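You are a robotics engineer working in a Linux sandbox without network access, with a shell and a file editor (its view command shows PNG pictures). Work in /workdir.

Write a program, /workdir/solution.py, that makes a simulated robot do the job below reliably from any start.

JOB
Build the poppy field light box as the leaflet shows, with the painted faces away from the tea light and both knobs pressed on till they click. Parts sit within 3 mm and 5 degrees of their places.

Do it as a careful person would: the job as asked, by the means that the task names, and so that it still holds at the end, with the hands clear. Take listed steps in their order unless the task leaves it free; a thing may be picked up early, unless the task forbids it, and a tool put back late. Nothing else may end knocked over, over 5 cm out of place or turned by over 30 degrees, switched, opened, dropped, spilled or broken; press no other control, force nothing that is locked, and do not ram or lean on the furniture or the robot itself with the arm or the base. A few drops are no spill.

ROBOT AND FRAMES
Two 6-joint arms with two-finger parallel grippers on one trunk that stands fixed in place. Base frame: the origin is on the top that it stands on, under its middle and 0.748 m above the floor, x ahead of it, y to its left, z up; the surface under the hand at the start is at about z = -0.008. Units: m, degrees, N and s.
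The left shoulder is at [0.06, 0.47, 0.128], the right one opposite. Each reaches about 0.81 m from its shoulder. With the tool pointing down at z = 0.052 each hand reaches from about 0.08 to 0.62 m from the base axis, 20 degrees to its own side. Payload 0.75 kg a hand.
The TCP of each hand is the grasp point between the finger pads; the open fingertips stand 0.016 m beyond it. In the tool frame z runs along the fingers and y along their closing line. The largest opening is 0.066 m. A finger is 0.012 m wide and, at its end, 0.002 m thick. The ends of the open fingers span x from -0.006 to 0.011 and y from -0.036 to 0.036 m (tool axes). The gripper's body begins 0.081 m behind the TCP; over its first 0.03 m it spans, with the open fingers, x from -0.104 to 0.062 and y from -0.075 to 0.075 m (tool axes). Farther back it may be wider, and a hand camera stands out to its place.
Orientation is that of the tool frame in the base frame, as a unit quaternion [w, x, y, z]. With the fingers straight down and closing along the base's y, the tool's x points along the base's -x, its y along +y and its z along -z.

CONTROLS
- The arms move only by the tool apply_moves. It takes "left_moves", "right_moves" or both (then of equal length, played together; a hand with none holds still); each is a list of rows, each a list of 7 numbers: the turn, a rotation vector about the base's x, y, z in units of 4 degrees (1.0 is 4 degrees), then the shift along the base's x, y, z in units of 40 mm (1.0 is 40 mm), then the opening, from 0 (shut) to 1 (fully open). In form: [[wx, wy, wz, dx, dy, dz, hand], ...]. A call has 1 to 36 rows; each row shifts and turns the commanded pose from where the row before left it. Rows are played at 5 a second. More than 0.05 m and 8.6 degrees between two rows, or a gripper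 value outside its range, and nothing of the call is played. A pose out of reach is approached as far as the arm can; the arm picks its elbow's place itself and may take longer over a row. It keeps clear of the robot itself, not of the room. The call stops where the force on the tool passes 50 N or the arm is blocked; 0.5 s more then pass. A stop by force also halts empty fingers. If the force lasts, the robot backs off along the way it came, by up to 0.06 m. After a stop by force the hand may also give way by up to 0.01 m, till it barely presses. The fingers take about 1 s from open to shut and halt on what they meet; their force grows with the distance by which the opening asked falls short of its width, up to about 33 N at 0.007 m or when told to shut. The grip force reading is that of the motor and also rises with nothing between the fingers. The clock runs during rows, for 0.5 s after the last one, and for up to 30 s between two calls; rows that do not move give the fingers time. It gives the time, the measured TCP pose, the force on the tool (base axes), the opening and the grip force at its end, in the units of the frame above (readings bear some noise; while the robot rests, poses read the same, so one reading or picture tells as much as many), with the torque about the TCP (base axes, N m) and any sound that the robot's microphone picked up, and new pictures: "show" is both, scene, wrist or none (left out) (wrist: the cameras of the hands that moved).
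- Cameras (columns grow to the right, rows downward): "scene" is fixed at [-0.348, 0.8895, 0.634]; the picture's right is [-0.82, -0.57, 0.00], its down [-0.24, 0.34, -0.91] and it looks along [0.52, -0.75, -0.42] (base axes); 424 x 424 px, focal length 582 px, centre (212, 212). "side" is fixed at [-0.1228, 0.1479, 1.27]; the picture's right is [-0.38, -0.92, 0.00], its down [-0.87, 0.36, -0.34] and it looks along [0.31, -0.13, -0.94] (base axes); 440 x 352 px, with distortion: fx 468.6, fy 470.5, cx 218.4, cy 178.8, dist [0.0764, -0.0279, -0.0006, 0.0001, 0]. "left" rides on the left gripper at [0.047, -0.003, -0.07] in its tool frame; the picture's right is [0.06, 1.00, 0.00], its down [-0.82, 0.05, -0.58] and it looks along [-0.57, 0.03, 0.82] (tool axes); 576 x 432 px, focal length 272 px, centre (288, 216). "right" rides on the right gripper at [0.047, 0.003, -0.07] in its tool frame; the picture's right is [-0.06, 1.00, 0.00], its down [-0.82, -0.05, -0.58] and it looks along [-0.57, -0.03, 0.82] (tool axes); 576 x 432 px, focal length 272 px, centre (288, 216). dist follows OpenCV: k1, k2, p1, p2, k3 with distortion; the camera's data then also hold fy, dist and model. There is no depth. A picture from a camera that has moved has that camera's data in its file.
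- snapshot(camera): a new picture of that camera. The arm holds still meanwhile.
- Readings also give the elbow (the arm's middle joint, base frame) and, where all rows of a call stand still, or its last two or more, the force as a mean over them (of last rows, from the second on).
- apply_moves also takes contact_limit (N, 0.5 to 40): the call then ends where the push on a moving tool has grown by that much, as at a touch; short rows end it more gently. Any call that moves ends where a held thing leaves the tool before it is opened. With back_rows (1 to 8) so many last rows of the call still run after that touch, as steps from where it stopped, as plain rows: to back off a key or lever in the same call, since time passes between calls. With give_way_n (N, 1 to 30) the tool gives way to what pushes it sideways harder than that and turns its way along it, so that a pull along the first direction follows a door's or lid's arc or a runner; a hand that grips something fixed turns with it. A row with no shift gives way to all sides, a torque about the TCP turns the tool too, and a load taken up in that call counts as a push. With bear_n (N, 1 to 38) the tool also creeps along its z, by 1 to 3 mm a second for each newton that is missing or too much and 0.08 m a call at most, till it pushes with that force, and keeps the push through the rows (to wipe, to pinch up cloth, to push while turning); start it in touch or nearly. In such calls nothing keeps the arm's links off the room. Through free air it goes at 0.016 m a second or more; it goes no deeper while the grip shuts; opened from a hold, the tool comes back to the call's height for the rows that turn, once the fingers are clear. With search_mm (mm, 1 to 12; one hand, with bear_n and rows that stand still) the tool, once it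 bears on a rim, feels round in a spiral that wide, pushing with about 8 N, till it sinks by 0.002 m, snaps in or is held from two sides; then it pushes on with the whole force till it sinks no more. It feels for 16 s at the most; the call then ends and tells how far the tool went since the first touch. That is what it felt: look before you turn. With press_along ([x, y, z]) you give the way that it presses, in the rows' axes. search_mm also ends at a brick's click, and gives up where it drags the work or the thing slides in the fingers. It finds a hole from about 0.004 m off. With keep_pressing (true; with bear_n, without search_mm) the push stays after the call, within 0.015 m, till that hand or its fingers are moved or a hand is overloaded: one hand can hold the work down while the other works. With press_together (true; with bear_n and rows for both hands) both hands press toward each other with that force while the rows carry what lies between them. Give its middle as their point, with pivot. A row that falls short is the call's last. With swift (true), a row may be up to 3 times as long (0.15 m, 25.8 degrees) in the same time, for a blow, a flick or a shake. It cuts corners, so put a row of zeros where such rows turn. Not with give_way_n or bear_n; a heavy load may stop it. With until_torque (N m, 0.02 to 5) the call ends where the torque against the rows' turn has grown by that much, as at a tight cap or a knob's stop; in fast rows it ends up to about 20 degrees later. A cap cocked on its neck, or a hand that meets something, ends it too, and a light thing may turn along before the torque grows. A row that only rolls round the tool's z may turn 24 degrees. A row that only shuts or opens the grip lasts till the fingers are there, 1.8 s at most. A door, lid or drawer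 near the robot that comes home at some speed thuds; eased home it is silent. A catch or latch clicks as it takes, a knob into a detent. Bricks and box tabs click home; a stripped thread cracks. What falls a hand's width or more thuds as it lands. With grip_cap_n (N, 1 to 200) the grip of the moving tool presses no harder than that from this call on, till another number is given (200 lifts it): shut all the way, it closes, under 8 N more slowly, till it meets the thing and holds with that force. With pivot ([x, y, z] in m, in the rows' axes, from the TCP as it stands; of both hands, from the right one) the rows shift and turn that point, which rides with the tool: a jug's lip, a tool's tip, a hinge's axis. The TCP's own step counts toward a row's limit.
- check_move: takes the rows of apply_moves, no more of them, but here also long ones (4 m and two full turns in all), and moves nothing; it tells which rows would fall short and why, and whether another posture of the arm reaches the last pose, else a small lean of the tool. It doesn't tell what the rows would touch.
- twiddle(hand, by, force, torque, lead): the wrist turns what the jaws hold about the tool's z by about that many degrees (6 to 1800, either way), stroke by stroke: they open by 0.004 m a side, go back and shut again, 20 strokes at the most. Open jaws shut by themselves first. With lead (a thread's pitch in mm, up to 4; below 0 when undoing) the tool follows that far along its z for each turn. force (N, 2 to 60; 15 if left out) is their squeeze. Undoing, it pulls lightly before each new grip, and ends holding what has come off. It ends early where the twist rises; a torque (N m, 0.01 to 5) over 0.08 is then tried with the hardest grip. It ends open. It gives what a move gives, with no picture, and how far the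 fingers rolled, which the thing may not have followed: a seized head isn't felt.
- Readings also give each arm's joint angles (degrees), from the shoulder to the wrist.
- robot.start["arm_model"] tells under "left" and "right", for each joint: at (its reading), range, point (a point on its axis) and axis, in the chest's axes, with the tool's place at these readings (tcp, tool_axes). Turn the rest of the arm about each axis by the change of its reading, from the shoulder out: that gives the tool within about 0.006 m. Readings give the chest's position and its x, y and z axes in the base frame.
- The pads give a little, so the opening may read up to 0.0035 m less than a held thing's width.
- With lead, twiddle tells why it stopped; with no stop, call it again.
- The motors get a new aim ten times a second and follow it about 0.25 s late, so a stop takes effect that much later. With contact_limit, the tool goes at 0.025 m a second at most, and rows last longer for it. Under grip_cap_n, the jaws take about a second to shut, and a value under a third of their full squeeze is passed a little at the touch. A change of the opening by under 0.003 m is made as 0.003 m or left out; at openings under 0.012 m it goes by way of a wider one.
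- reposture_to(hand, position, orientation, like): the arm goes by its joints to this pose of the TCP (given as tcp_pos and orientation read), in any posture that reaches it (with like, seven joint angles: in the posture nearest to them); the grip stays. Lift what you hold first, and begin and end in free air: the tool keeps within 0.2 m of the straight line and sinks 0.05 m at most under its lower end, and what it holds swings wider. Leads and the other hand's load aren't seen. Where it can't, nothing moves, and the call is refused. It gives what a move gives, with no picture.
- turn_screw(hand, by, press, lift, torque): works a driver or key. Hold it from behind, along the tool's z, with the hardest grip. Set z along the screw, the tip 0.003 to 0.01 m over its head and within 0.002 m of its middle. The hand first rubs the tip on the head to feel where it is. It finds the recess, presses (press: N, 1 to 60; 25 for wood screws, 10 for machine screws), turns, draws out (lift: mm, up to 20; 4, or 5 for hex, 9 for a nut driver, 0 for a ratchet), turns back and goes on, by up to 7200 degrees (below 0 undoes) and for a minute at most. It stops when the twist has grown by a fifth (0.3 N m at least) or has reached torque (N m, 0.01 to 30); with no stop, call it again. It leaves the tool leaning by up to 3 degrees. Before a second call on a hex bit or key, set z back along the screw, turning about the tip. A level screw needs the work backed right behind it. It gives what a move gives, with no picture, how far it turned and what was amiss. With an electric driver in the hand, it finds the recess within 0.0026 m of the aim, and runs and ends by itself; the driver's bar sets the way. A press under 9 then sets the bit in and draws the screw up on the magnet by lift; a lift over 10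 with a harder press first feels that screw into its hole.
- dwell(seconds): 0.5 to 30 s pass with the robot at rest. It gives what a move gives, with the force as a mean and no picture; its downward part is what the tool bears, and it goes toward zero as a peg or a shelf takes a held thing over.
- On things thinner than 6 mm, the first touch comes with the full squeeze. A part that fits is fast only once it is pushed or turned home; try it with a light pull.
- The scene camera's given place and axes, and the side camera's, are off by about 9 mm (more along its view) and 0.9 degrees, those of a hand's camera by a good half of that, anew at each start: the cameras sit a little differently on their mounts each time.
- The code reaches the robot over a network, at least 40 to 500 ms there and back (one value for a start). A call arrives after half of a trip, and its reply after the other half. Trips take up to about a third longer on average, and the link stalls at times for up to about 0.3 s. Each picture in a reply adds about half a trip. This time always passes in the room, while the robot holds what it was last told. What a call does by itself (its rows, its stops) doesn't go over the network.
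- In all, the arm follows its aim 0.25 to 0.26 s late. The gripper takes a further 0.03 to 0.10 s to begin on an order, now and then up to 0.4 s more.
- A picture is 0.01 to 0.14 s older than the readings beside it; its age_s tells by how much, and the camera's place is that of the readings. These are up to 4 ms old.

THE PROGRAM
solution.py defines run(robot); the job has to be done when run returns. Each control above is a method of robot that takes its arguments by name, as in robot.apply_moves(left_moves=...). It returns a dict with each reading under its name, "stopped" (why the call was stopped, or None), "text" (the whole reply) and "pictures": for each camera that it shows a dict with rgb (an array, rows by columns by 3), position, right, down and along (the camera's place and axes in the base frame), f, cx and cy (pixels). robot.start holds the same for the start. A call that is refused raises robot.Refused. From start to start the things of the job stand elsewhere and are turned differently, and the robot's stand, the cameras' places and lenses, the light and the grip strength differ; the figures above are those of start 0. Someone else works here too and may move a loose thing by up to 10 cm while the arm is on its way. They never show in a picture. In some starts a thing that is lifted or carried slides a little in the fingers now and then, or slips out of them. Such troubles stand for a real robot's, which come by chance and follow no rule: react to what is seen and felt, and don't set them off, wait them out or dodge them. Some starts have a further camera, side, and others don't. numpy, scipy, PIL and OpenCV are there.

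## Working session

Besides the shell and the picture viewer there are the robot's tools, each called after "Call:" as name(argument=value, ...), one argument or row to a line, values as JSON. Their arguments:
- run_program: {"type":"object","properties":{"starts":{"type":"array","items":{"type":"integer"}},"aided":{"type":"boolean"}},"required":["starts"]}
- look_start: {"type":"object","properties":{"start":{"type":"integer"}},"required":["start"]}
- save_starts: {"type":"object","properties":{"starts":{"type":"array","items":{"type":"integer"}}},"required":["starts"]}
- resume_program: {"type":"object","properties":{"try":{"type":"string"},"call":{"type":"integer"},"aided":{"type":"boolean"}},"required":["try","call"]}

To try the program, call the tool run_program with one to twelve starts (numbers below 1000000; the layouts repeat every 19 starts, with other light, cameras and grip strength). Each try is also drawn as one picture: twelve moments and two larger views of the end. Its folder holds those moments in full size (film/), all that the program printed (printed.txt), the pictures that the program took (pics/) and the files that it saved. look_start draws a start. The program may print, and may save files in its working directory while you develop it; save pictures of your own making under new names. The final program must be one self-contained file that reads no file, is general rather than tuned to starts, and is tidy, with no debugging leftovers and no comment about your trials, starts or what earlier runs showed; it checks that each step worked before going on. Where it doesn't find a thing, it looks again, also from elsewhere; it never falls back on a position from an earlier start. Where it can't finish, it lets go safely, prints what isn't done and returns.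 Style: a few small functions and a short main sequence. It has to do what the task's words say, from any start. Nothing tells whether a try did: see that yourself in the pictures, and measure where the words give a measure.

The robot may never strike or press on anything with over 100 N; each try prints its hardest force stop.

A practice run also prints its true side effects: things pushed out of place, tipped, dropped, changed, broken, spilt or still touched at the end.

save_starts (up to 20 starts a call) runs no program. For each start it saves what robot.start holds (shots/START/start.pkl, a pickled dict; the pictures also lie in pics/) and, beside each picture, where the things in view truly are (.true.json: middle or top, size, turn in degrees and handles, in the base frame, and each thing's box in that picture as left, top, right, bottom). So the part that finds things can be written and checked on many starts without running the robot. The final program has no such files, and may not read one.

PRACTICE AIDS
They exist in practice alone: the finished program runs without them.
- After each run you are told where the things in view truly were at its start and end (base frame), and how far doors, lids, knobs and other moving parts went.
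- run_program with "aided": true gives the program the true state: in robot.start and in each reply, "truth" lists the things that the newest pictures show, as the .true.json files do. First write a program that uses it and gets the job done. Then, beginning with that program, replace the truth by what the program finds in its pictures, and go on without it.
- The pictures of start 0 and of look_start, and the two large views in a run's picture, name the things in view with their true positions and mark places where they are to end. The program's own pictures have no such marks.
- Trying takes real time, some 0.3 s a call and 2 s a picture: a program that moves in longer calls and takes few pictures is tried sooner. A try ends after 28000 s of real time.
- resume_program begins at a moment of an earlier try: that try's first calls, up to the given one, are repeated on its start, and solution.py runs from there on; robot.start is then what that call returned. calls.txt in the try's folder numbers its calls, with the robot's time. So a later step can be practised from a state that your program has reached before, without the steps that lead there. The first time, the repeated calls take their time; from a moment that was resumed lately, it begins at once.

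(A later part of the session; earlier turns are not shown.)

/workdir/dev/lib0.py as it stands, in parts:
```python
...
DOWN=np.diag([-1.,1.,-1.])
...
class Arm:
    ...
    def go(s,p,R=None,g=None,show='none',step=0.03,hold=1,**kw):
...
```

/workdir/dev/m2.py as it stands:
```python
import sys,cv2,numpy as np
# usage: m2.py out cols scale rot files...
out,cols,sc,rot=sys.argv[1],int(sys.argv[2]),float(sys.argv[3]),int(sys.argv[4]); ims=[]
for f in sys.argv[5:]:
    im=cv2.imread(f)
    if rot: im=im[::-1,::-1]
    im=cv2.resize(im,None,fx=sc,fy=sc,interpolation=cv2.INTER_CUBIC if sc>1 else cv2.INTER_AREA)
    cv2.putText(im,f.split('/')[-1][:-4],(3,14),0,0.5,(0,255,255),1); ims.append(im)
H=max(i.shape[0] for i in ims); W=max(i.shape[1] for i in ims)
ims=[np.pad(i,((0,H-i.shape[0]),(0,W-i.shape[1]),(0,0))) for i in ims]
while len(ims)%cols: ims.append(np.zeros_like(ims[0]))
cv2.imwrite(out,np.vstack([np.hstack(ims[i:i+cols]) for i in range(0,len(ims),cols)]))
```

View /workdir/dev/m.png

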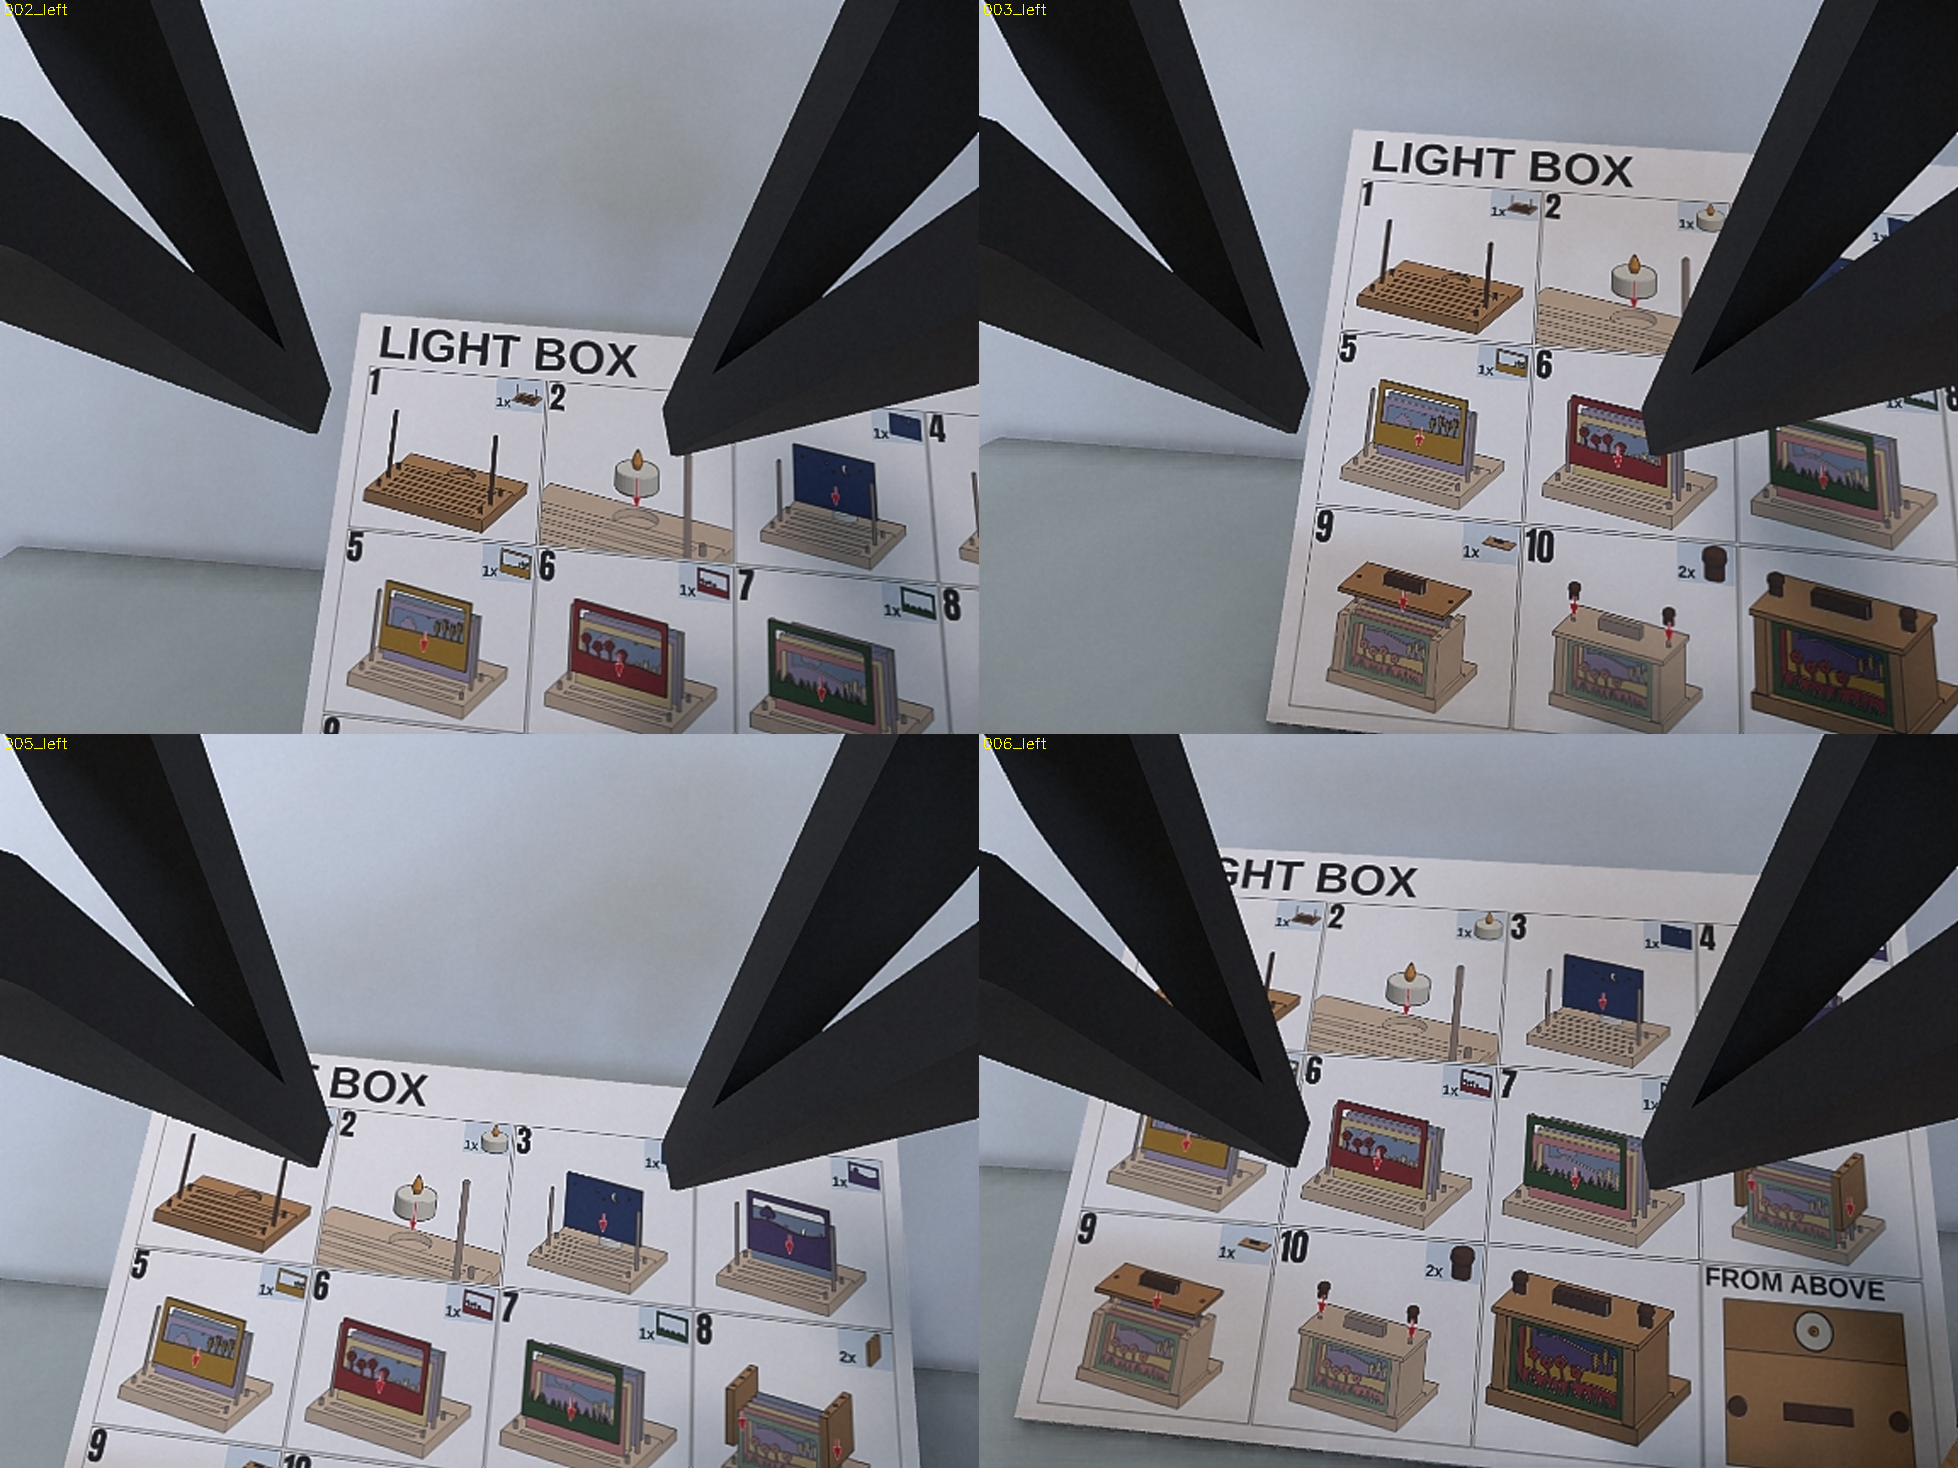

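View /workdir/dev/m1.png

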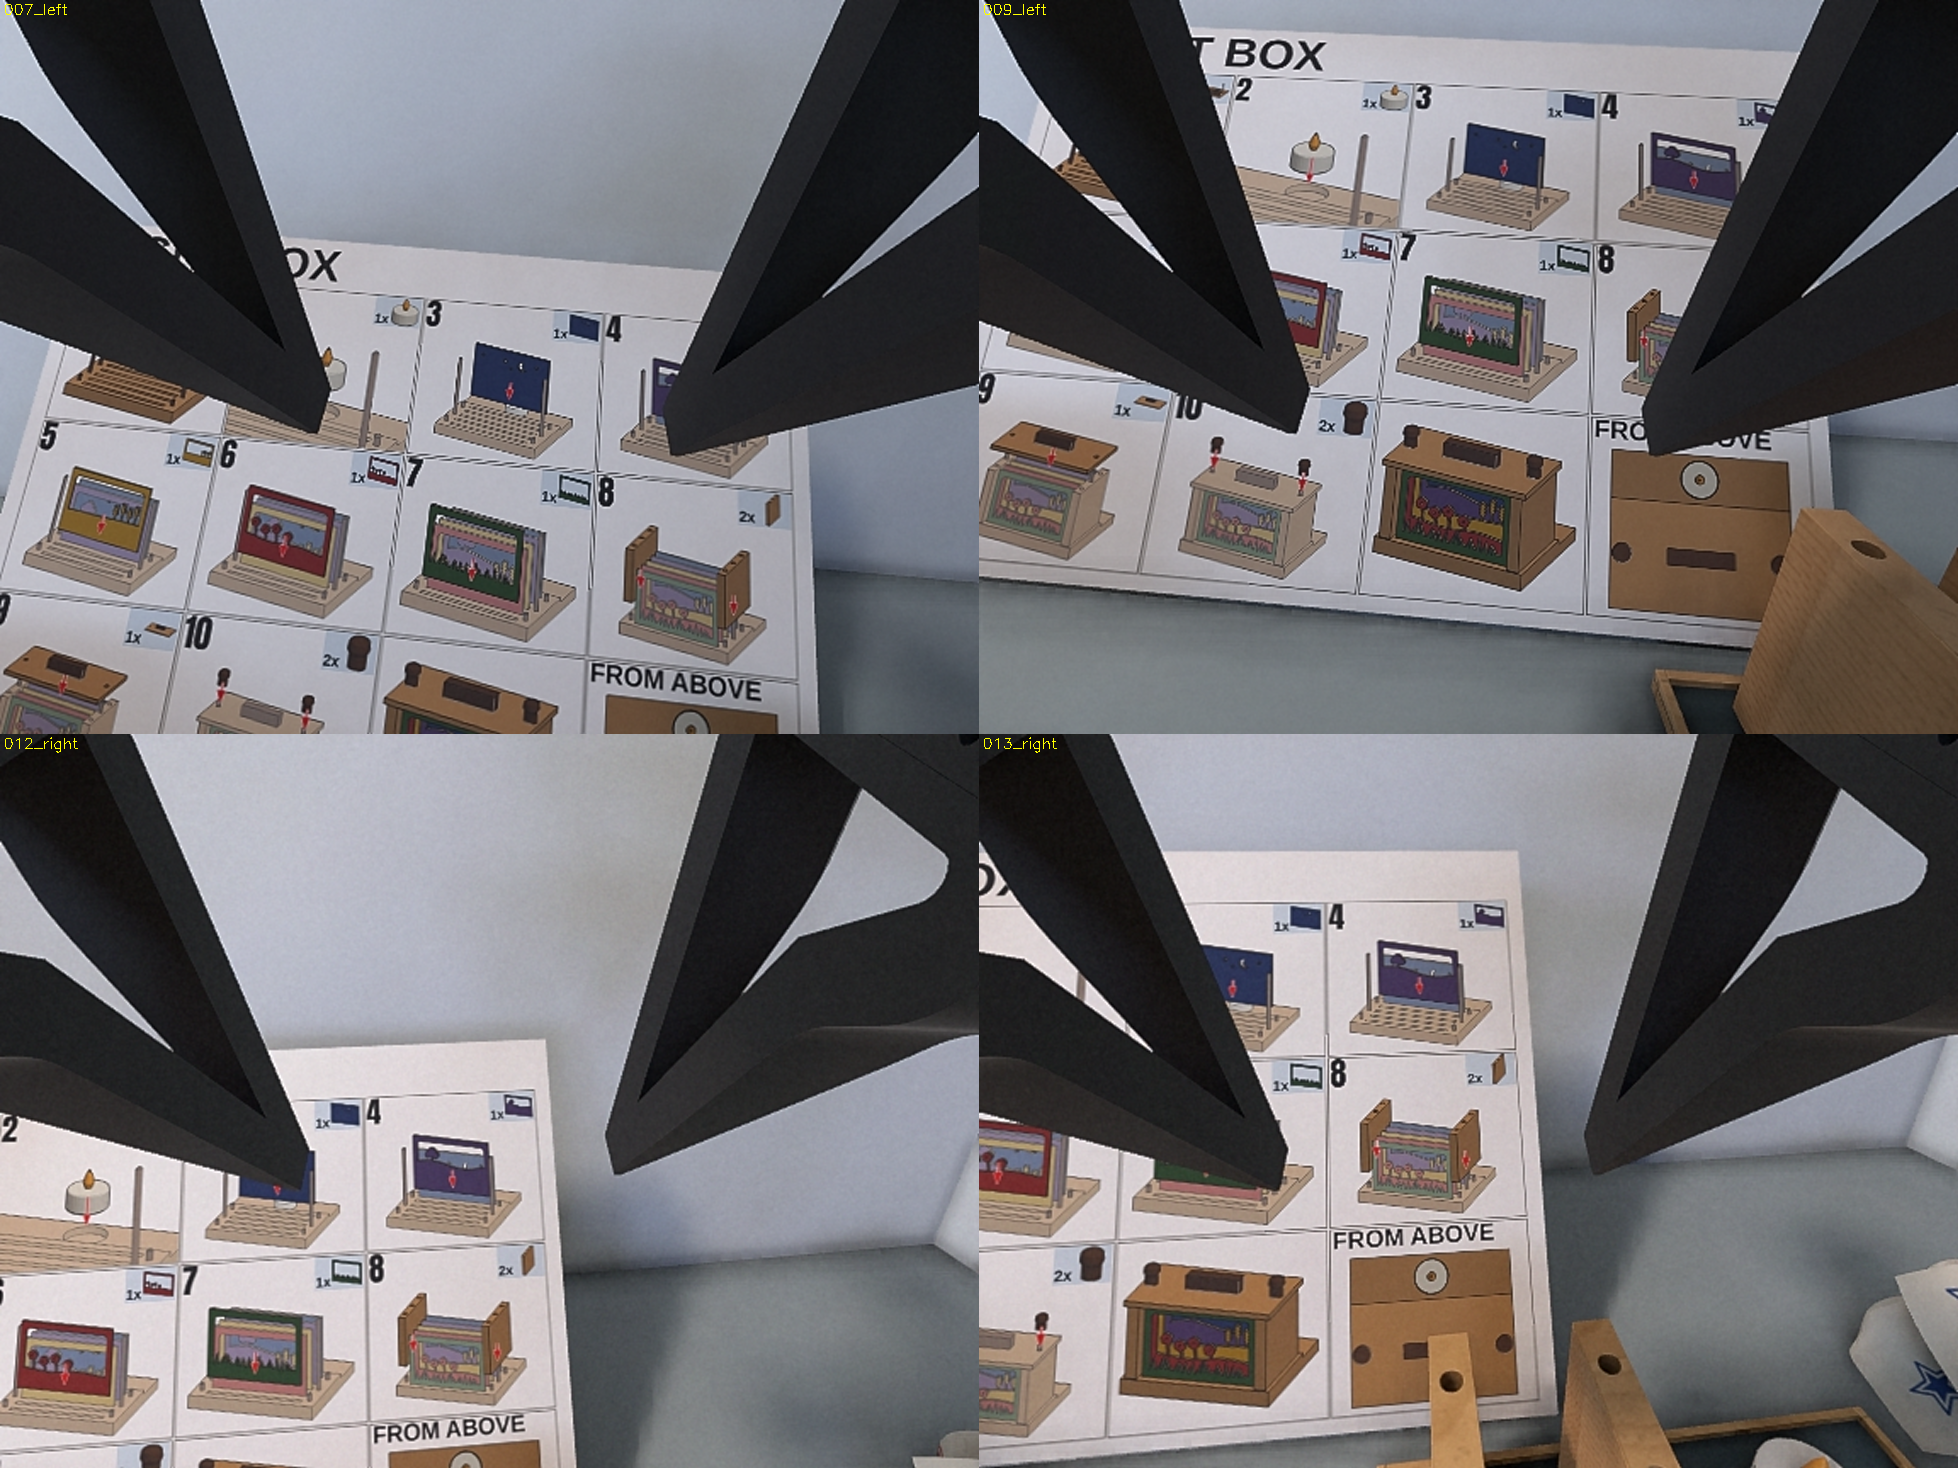

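View /workdir/dev/m2.png

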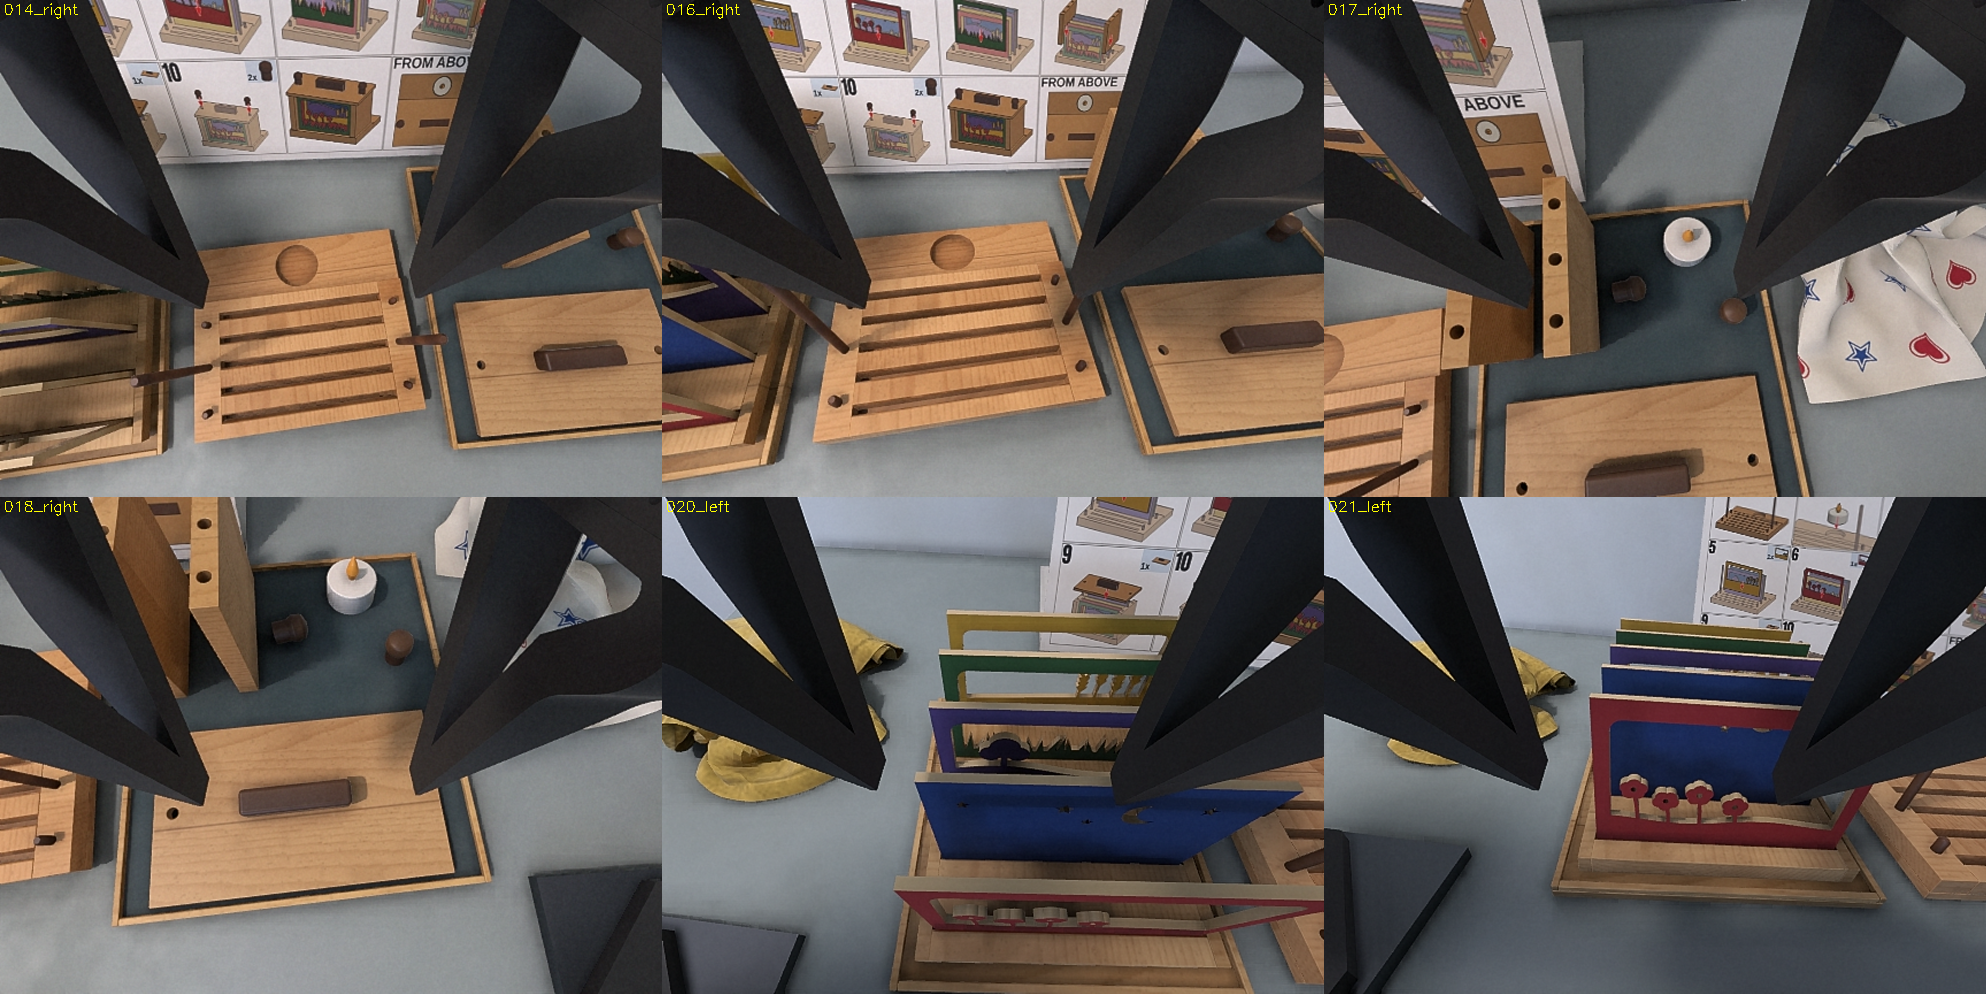

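```bash
cd /workdir
cat > dev/kin.py <<'E'
import numpy as np
from scipy.spatial.transform import Rotation as Rot
def Rz(d): return Rot.from_euler('z',d,degrees=True).as_matrix()
def Ry(d): return Rot.from_euler('y',d,degrees=True).as_matrix()
def Rx(d): return Rot.from_euler('x',d,degrees=True).as_matrix()
def fk(side,q):
    s=1 if side=='left' else -1
    R=Rz(-s*q[0]); p=np.array([0.06,0.47*s,0.128])
    R=R@Ry(q[1]); p=p+R@[0.06,0,0.3]
    R=R@Ry(q[2]); p=p+R@[0,0,0.3]
    R=R@Rz(-s*q[3])@Ry(q[4]); p=p+R@[0,0,0.1997]
    R=R@Rz(-s*q[5])
    return p,R
if __name__=='__main__':
    import pickle
    for n in range(4):
        d=pickle.load(open(f'/workdir/shots/{n}/start.pkl','rb'))
        for side in('left','right'):
            q=np.array(d['arm_model'][side]['at'])[[0,1,3,4,5,6]]
            p,R=fk(side,q); o=d[side+'_orientation']
            print(np.round((p-d[side+'_tcp_pos'])*1000,1),np.round(Rot.from_matrix(R@Rot.from_quat(o[1:]+o[:1]).as_matrix().T).as_rotvec(degrees=True),2))
    print(np.round(fk('left',[69.5, 35.7, 60.1, -33.9, 74.6, 75.1])[0],4),[0.3562, -0.0154, 0.1425], Rot.from_matrix(fk('left',[69.5, 35.7, 60.1, -33.9, 74.6, 75.1])[1]).as_quat(),[0.298, 0.007, 0.954, 0.01])
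E
python3 dev/kin.py
cat >> dev/lib0.py <<'E'
def cam_pose(target,dist,az,el,off=0):
    """tool pose whose camera sees target; az: heading of view (deg), el: degrees below level; off: target this many deg above picture centre"""
    pitch=(el-off)-55.2
    R=Rz(az)@Ry(pitch)@DOWN
    d=Rz(az)@np.array([np.cos(np.radians(el)),0,-np.sin(np.radians(el))])
    c=np.array(target)-dist*d
    return c-R@[0.047,0,-0.07],R
LOG=[]
def log(tag,o):
    LOG.append((tag,o)); pickle.dump(LOG,open('log.pkl','wb'))
E
cat > solution.py <<'E'
import sys,time; sys.path.insert(0,'/workdir/dev')
from lib0 import *
def run(robot):
    L=Arm(robot,'left'); R=Arm(robot,'right')
    log('start',robot.start)
    L.go([0.25,0.3,0.25],DOWN)
    def view(A,t,d,az,el,off=15,tag=''):
        p,Rm=cam_pose(t,d,az,el,off)
        A.go([A.cp[0],A.cp[1],max(A.cp[2],0.17)],hold=0); A.go([p[0],p[1],max(p[2],0.17)],Rm,hold=0)
        log(tag,A.go(p,Rm,show='wrist',hold=2))
    b=[0.25,0.016,0.01]
    for az,el,d in((90,70,0.25),(90,50,0.27),(60,60,0.26),(30,75,0.25),(0,85,0.25),(0,60,0.25),(120,70,0.25)):
        view(R,b,d,az,el,tag='base')
    view(R,[0.245,-0.07,0.02],0.16,90,35,5,'rod')
    view(R,[0.22,0.01,0.01],0.14,0,45,10,'groove')
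    view(R,[0.31,0.02,0.01],0.13,0,70,15,'recess')
    for az,el,d in((0,85,0.16),(90,60,0.17),(45,50,0.2)):
        view(R,[0.359,-0.16,0.08],d,az,el,tag='walls')
    for az,el,d in((0,85,0.2),(90,50,0.2),(45,50,0.2),(0,45,0.17)):
        view(R,[0.225,-0.217,0.01],d,az,el,tag='roof')
    for az,el,d in((0,85,0.14),(70,45,0.14),(0,40,0.14)):
        view(R,[0.36,-0.26,0.01],d,az,el,tag='knobs')
    R.go([0.25,-0.25,0.22],DOWN)
    for az,el,d in((0,75,0.27),(-90,75,0.27),(-90,50,0.27),(-45,55,0.27)):
        view(L,[0.258,0.227,0.03],d,az,el,tag='rack')
E
```

```text
[ 0.1 -0.1 -0.2] [-0.02  0.03  0.  ]
[ 0.2  0.5 -0.1] [0.02 0.03 0.06]
[-0.  -0.5 -0.3] [-0.03  0.04  0.03]
[0.3 0.4 0.1] [ 0.03 -0.01 -0.  ]
[ 0.2 -0.3 -0.2] [-0.    0.09  0.05]
[ 0.2  0.2 -0.1] [-0.02  0.03  0.03]
[ 0.2 -0.3 -0.2] [0.02 0.03 0.01]
[-0.   0.2 -0.1] [ 0.01  0.13 -0.01]
[ 0.3563 -0.0159  0.142 ] [0.3562, -0.0154, 0.1425] [0.00700078 0.9546865  0.01087062 0.29733233] [0.298, 0.007, 0.954, 0.01]
```

Call:
run_program(
  starts=[0],
  aided=true,
)

```text
start 0: the program ran to its end; ended at 125 s after 74 calls; force stops 0; side effects: none; picture: runs/004_start0/film.png
truly, at the start (base frame, m): grooved base middle [0.262, 0.016, 0.055], turned -85.0 degrees; green grass panel middle [0.294, 0.231, 0.048], turned -85.0 degrees; red poppy panel middle [0.186, 0.221, 0.048], turned -85.0 degrees; yellow wheat panel middle [0.33, 0.234, 0.048], turned -85.0 degrees; purple hill panel middle [0.258, 0.227, 0.048], turned -85.0 degrees; blue sky panel middle [0.222, 0.224, 0.048], turned -85.0 degrees; side wall middle [0.358, -0.13, 0.042], turned -88.0 degrees; side wall middle [0.36, -0.182, 0.042], turned -88.0 degrees; case roof middle [0.225, -0.217, 0.01], turned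 -88.0 degrees; electric tea light middle [0.389, -0.266, 0.016], turned -88.0 degrees; dark wooden knob middle [0.353, -0.217, 0.007], turned 97.0 degrees; dark wooden knob middle [0.33, -0.295, 0.01], turned -88.0 degrees; light box leaflet middle [0.532, 0.031, 0.124], turned -89.0 degrees; cut-out board middle [0.258, 0.227, 0.001], turned -85.0 degrees; case parts board middle [0.293, -0.215, 0.0], turned -88.0 degrees; yellow t-shirt middle [0.343, 0.463, 0.014], its own corners (two of the hem, then the upper outer ends) [[0.317, 0.414, -0.007], [0.285, 0.474, -0.007], [0.312, 0.51, -0.007], [0.414, 0.387, -0.007]], the middle of its top edge [0.334, 0.491, 0.022], 29% lying open
truly, at the end (base frame, m): grooved base middle [0.262, 0.016, 0.055], turned -85.0 degrees; green grass panel middle [0.294, 0.231, 0.048], turned -85.0 degrees; red poppy panel middle [0.186, 0.221, 0.048], turned -85.0 degrees; yellow wheat panel middle [0.33, 0.234, 0.048], turned -85.0 degrees; purple hill panel middle [0.258, 0.227, 0.048], turned -85.0 degrees; blue sky panel middle [0.222, 0.224, 0.048], turned -85.0 degrees; side wall middle [0.358, -0.13, 0.042], turned -88.0 degrees; side wall middle [0.36, -0.182, 0.042], turned -88.0 degrees; case roof middle [0.225, -0.217, 0.01], turned -88.0 degrees; electric tea light middle [0.389, -0.266, 0.016], turned -88.0 degrees; dark wooden knob middle [0.353, -0.217, 0.007], turned 97.0 degrees; dark wooden knob middle [0.33, -0.295, 0.01], turned -88.0 degrees; cut-out board middle [0.258, 0.227, 0.001], turned -85.0 degrees; case parts board middle [0.293, -0.215, 0.0], turned -88.0 degrees; napkin middle [0.397, -0.422, 0.019], its own corners [[0.41, -0.343, -0.006], [0.497, -0.468, -0.001], [0.366, -0.526, -0.008], [0.265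, -0.382, -0.008]], 31% lying open; yellow t-shirt middle [0.343, 0.463, 0.014], its own corners (two of the hem, then the upper outer ends) [[0.317, 0.414, -0.007], [0.285, 0.474, -0.007], [0.312, 0.51, -0.007], [0.414, 0.387, -0.007]], the middle of its top edge [0.334, 0.491, 0.022], 29% lying open
t 87.6
right cmd [ 0.3754 -0.26    0.17  ] err [ 37.2 -56.9  -1.5] rot [28.38  5.36 34.88] f [-8.3 -1.5 -2.3] w 0.066 None t 89.7
right cmd [ 0.3754 -0.26    0.0698] err [ 40.5 -54.8   2.9] rot [28.82  5.24 34.59] f [ 1.3 -0.3  2.6] w 0.066 None t 91.6
right cmd [ 0.3754 -0.26    0.17  ] err [ 39.5 -55.9 -12.1] rot [28.68  7.14 34.48] f [-0.6  0.4 -4.9] w 0.066 None t 93.2
right cmd [ 0.3509 -0.2851  0.17  ] err [ 41.6 -54.5  -5.2] rot [-4.48  2.93 45.56] f [10.1  2.2  1.2] w 0.066 None t 96.3
right cmd [ 0.3509 -0.2851  0.0657] err [ 40.2 -55.3   3. ] rot [-4.77  1.71 45.46] f [1.9 0.3 3.8] w 0.066 None t 98.2
right cmd [ 0.3509 -0.2851  0.17  ] err [ 39.4 -54.2  -9.8] rot [-4.16  3.12 45.64] f [-0.2 -0.5 -5.4] w 0.066 None t 99.8
right cmd [ 0.3286 -0.26    0.17  ] err [ 42.4 -54.8  -2.2] rot [-4.25  5.93 45.58] f [8.5 1.4 2.3] w 0.066 None t 102.9
right cmd [ 0.3286 -0.26    0.0631] err [ 41.1 -55.4   4.4] rot [-4.29  5.01 45.27] f [1.2 0.4 4.3] w 0.066 None t 104.8
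right cmd [ 0.25 -0.25  0.22] err [ 41.  -54.3  -5.5] rot [18.59  5.88 41.18] f [-1.1  0.4 -4.5] w 0.066 None t 107.1
left cmd [0.25 0.3  0.25] err [ 0.9 -2.7  3.2] rot [-0.11 -0.23  0.11] f [-0.6 -0.4 -0.5] w 0.066 None t 108.0
left cmd [0.2291 0.227  0.2171] err [-0.5  0.6  2.1] rot [ 0.36 -0.33  0.33] f [-3.5  4.2 -2.1] w 0.066 None t 109.3
left cmd [0.2291 0.227  0.2171] err [-0.6  0.   2.1] rot [ 0.36 -0.21  0.33] f [-3.6  4.5 -3.2] w 0.066 None t 110.6
left cmd [0.2291 0.227  0.2171] err [-0.6  0.   2.1] rot [ 0.36 -0.21  0.33] f [-4.1  4.8 -2.4] w 0.066 None t 111.7
left cmd [0.258  0.2559 0.2171] err [-0.6 -3.9  1.7] rot [ 0.22  1.62 -0.01] f [ 2.5 -4.1  3.3] w 0.066 None t 115.0
left cmd [0.258  0.2559 0.2171] err [-0.5 -3.9  1.7] rot [ 0.22  1.62 -0.01] f [ 2.6 -3.2  2.1] w 0.066 None t 116.3
left cmd [0.258  0.2559 0.2171] err [-0.5 -3.9  1.7] rot [ 0.22  1.62 -0.01] f [ 2.9 -3.9  1.4] w 0.066 None t 117.3
left cmd [0.258  0.3323 0.1874] err [ 0.6 -2.1  3.2] rot [-0.    1.41 -0.42] f [ 5.8 -1.9  3. ] w 0.066 None t 118.8
left cmd [0.258  0.3323 0.1874] err [ 0.2 -2.5  2.8] rot [-0.26  1.5  -0.35] f [ 5.7 -2.1  3. ] w 0.066 None t 120.1
left cmd [0.258  0.3323 0.1874] err [ 0.2 -2.5  2.8] rot [-0.26  1.5  -0.35] f [ 5.5 -1.9  3.4] w 0.066 None t 121.1
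left cmd [0.1935 0.2915 0.1959] err [-0.9 -1.2  0.8] rot [-0.34  0.54  0.07] f [-0.6  2.  -3.5] w 0.066 None t 123.3
left cmd [0.1935 0.2915 0.1959] err [-1.  -1.1  0.8] rot [-0.18  0.59 -0.03] f [-0.7  1.6 -4.1] w 0.066 None t 124.6
```

```bash
cd /workdir; ls runs runs/004*/ runs/004*/pics | grep -v json | tr '\n' ' '; awk 'NR%3==1' runs/004*/printed.txt
```

```text
runs: 002_start1 003_start0 004_start0  runs/004_start0/: calls.txt film film.png log.pkl pics printed.txt solution.py  runs/004_start0/pics: 000_left.png 000_right.png 000_scene.png 000_side.png 005_right.png 008_right.png 012_right.png 016_right.png 019_right.png 023_right.png 027_right.png 030_right.png 034_right.png 038_right.png 042_right.png 046_right.png 050_right.png 054_right.png 058_right.png 062_right.png 066_right.png 070_right.png 074_right.png 078_right.png 083_left.png 086_left.png 090_left.png 094_left.png left cmd [0.25 0.3  0.25] err [ 1.  -2.8  3.3] rot [-0.11 -0.23  0.11] f [ 4.7 -4.6  2. ] w 0.066 None t 2.3
right cmd [ 0.25   -0.0223  0.1751] err [-0.2 -3.3  0.7] rot [-0.69  1.3  -0.32] f [ -4.1 -11.1  -3.1] w 0.066 None t 7.8
right cmd [ 0.25   -0.0893  0.1674] err [ 0.1 -0.3 -3.9] rot [-1.14  1.7   0.63] f [5.  8.2 1.1] w 0.066 None t 11.4
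right cmd [ 0.2143 -0.0458  0.1746] err [-0.2 -2.7  0.2] rot [0.21 0.63 0.35] f [-1.9 -8.5 -3.2] w 0.066 None t 15.4
right cmd [0.2295 0.0041 0.1778] err [-0.6 -1.2 -0.4] rot [-0.05  0.17  0.3 ] f [ -5.2 -13.8  -5.2] w 0.066 None t 19.6
right cmd [0.2558 0.016  0.1794] err [ 0.1 -1.1 -0.7] rot [-0.08 -0.44  0.24] f [-4.5 -5.8 -1.7] w 0.066 None t 23.6
right cmd [0.1837 0.016  0.1659] err [-0.5  1.4 -9.6] rot [-1.31 -0.01  0.46] f [ 2.6 15.4  3.6] w 0.066 None t 27.4
right cmd [ 0.2691 -0.0171  0.1751] err [-2.2 -0.7  0. ] rot [-0.59  1.47  0.  ] f [ -5.5 -11.5  -3.9] w 0.066 None t 34.0
right cmd [ 0.245  -0.1287  0.0684] err [-1.4 -0.1  7.7] rot [0.38 0.78 0.59] f [0.8 1.2 4. ] w 0.066 None t 38.8
right cmd [0.1893 0.01   0.0595] err [0.  0.3 5.5] rot [ 0.3  -0.67  0.29] f [0.1 1.1 4.2] w 0.066 None t 45.7
right cmd [0.3128 0.02   0.0623] err [-0.3 -1.8 -6.1] rot [-0.8  -0.14  0.23] f [ 5.9 10.7  1.3] w 0.066 None t 50.9
right cmd [ 0.3726 -0.16    0.1597] err [ 0.1  0.9 -6.3] rot [-0.53  0.6  -0.51] f [11.   8.9  3.2] w 0.066 None t 55.9
right cmd [ 0.359  -0.1863  0.1667] err [-1.4  1.4 -2.8] rot [-0.46  2.11  0.11] f [7.7 6.4 2. ] w 0.066 None t 61.7
right cmd [ 0.3164 -0.2026  0.1837] err [-0.6  0.6 -0.9] rot [0.01 0.99 0.35] f [5.9 5.6 1.8] w 0.066 None t 66.1
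right cmd [ 0.2351 -0.217   0.1296] err [-1.9  0.7  8.8] rot [ 0.61 -0.79  0.27] f [0.4 1.7 4.2] w 0.066 None t 71.1
right cmd [ 0.225  -0.2773  0.1137] err [-2.2  1.1  8.6] rot [0.58 0.94 0.74] f [0.5 0.1 4.3] w 0.066 None t 77.3
right cmd [ 0.1824 -0.2596  0.1137] err [19.1 -7.2  7.6] rot [ 1.14  1.2  17.6 ] f [-1.6  0.5  3.4] w 0.066 None t 81.9
right cmd [ 0.1771 -0.217   0.0869] err [ 39.8 -55.8   4. ] rot [-0.83  5.07 45.28] f [-0.1 -0.5  4.2] w 0.066 None t 86.2
right cmd [ 0.3754 -0.26    0.0698] err [ 40.5 -54.8   2.9] rot [28.82  5.24 34.59] f [ 1.3 -0.3  2.6] w 0.066 None t 91.6
right cmd [ 0.3509 -0.2851  0.0657] err [ 40.2 -55.3   3. ] rot [-4.77  1.71 45.46] f [1.9 0.3 3.8] w 0.066 None t 98.2
right cmd [ 0.3286 -0.26    0.0631] err [ 41.1 -55.4   4.4] rot [-4.29  5.01 45.27] f [1.2 0.4 4.3] w 0.066 None t 104.8
left cmd [0.2291 0.227  0.2171] err [-0.5  0.6  2.1] rot [ 0.36 -0.33  0.33] f [-3.5  4.2 -2.1] w 0.066 None t 109.3
left cmd [0.258  0.2559 0.2171] err [-0.6 -3.9  1.7] rot [ 0.22  1.62 -0.01] f [ 2.5 -4.1  3.3] w 0.066 None t 115.0
left cmd [0.258  0.3323 0.1874] err [ 0.6 -2.1  3.2] rot [-0.    1.41 -0.42] f [ 5.8 -1.9  3. ] w 0.066 None t 118.8
left cmd [0.1935 0.2915 0.1959] err [-0.9 -1.2  0.8] rot [-0.34  0.54  0.07] f [-0.6  2.  -3.5] w 0.066 None t 123.3
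```

```bash
cd /workdir; sed -n 44,52p runs/004*/printed.txt; python3 - <<'E'
import pickle
L=pickle.load(open('runs/004_start0/log.pkl','rb'))
for i in (15,16,17): print(L[i][0],[l for l in L[i][1]['text'].split('\n') if 'left' not in l[:4]])
print(L[3][1].keys()); print(L[3][1]['truth'][:1] if isinstance(L[3][1]['truth'],list) else L[3][1]['truth'].keys())
E
P=runs/004_start0/pics;  python3 dev/m2.py dev/m.png 3 1.15 1 $P/0{05,08,12,16,19,23,27,30,34}_right.png;  python3 dev/m2.py dev/m1.png 3 1.15 1 $P/0{38,42,46,50,54,58,70,74,78}_right.png; python3 dev/m2.py dev/m2.png 2 1.5 1 $P/*[3460]_left.png
```

```text
right cmd [ 0.2351 -0.217   0.17  ] err [-3.   0.1 -3.1] rot [-0.54  0.49  0.3 ] f [ 1.1  1.  -5.3] w 0.066 None t 72.2
right cmd [ 0.225  -0.2773  0.17  ] err [-0.5  1.4  4.4] rot [-0.17  1.42  0.34] f [4.4 3.6 2.3] w 0.066 None t 75.8
right cmd [ 0.225  -0.2773  0.1137] err [-2.2  1.1  8.6] rot [0.58 0.94 0.74] f [0.5 0.1 4.3] w 0.066 None t 77.3
right cmd [ 0.225  -0.2773  0.17  ] err [-3.9  0.3 -1.3] rot [0.16 1.99 0.85] f [ 0.8  1.4 -4.8] w 0.066 None t 78.6
right cmd [ 0.1824 -0.2596  0.17  ] err [18.1 -7.9  3.6] rot [ 0.72  1.71 17.25] f [ 0.5  0.  -0.1] w 0.066 stopped in row 6 (right hand): the arm was blocked (upper arm on something outside); the commanded pose is now the measured one t 80.4
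right cmd [ 0.1824 -0.2596  0.1137] err [19.1 -7.2  7.6] rot [ 1.14  1.2  17.6 ] f [-1.6  0.5  3.4] w 0.066 None t 81.9
right cmd [ 0.1824 -0.2596  0.17  ] err [17.5 -7.4 -1. ] rot [ 0.51  2.07 17.69] f [ 0.8  1.  -5.3] w 0.066 None t 83.1
right cmd [ 0.1771 -0.217   0.17  ] err [ 39.5 -55.8  -0.1] rot [-1.09  5.42 45.36] f [-0.6  0.3 -1.9] w 0.066 stopped in row 4 (right hand): the arm was blocked (upper arm on something outside); the commanded pose is now the measured one t 84.5
right cmd [ 0.1771 -0.217   0.0869] err [ 39.8 -55.8   4. ] rot [-0.83  5.07 45.28] f [-0.1 -0.5  4.2] w 0.066 None t 86.2
roof ['clock: 77.3', 'right_tcp_pos: [0.2228, -0.2762, 0.1223]', 'right_orientation: [-0.121, 0.699, -0.692, -0.134]', 'right_force: [0.5, 0.1, 4.3]', 'right_mean force: [-0.03, 0.51, 3.54]', 'right_ft_torque: [-0.2, 0.17, 0.07]', 'right_gripper_width: 0.066', 'right_finger_force: 0.0', 'right_joint angles: [36.4, -24.3, 0.0, 137.2, 20.7, 57.1, -64.1]', 'right_elbow: [0.004, -0.511, 0.4261]', "right joints allow a turn about the tool's z of: [240.0, -110.0]", 'chest position: [0.0001, 0.0001, 0.128]', 'chest axes: [[1.0, 0.0, 0.0], [0.0, 1.0, 0.0], [0.0, 0.0, 1.0]]']
roof ['clock: 81.9', 'right_tcp_pos: [0.2015, -0.2668, 0.1213]', 'right_orientation: [0.144, -0.509, 0.842, 0.104]', 'right_force: [-1.6, 0.5, 3.4]', 'right_mean force: [-0.47, 0.29, 3.52]', 'right_ft_torque: [-0.25, 0.11, 0.03]', 'right_gripper_width: 0.066', 'right_finger_force: 0.1', 'right_joint angles: [50.6, -30.3, 0.0, 141.5, 7.4, 49.2, -15.6]', 'right_elbow: [-0.003, -0.5471, 0.417]', "right joints allow a turn about the tool's z of: [190.0, -160.0]", 'the right upper arm leant on something, up to 10 N', 'chest position: [0.0001, 0.0001, 0.128]', 'chest axes: [[1.0, 0.0, 0.0], [0.0, 1.0, 0.0], [0.0, 0.0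, 1.0]]', 'hardest press of base, trunk or arm so far: 46 N', 'stops so far: 1']
roof ['clock: 86.2', 'right_tcp_pos: [0.2169, -0.2728, 0.0909]', 'right_orientation: [0.159, -0.377, 0.909, 0.077]', 'right_force: [-0.1, -0.5, 4.2]', 'right_mean force: [0.97, -0.28, 3.72]', 'right_ft_torque: [-0.17, 0.19, -0.03]', 'right_gripper_width: 0.066', 'right_finger_force: 0.1', 'right_joint angles: [52.7, -26.4, 0.0, 145.3, -2.2, 40.9, 9.0]', 'right_elbow: [0.0119, -0.534, 0.4232]', "right joints allow a turn about the tool's z of: [160.0, -180.0]", 'chest position: [0.0001, 0.0001, 0.128]', 'chest axes: [[1.0, 0.0, 0.0], [0.0, 1.0, 0.0], [0.0, 0.0, 1.0]]', 'hardest press of base, trunk or arm so far: 52 N', 'stops so far: 2']
dict_keys(['stopped', 'text', 'clock', 'left_tcp_pos', 'left_orientation', 'left_force', 'left_mean force', 'left_ft_torque', 'left_gripper_width', 'left_finger_force', 'left_joint angles', 'left_elbow', 'right_tcp_pos', 'right_orientation', 'right_force', 'right_mean force', 'right_ft_torque', 'right_gripper_width', 'right_finger_force', 'right_joint angles', 'right_elbow', "right joints allow a turn about the tool's z of", 'chest position', 'chest axes', 'truth', 'pictures'])
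[{'name': 'grooved base', 'centre': [0.262, 0.016, 0.055], 'size': [0.184, 0.158, 0.126], 'yaw': -85.0, 'tilt': 0, 'foot_top_z': [-0.008, 0.118]}]
```

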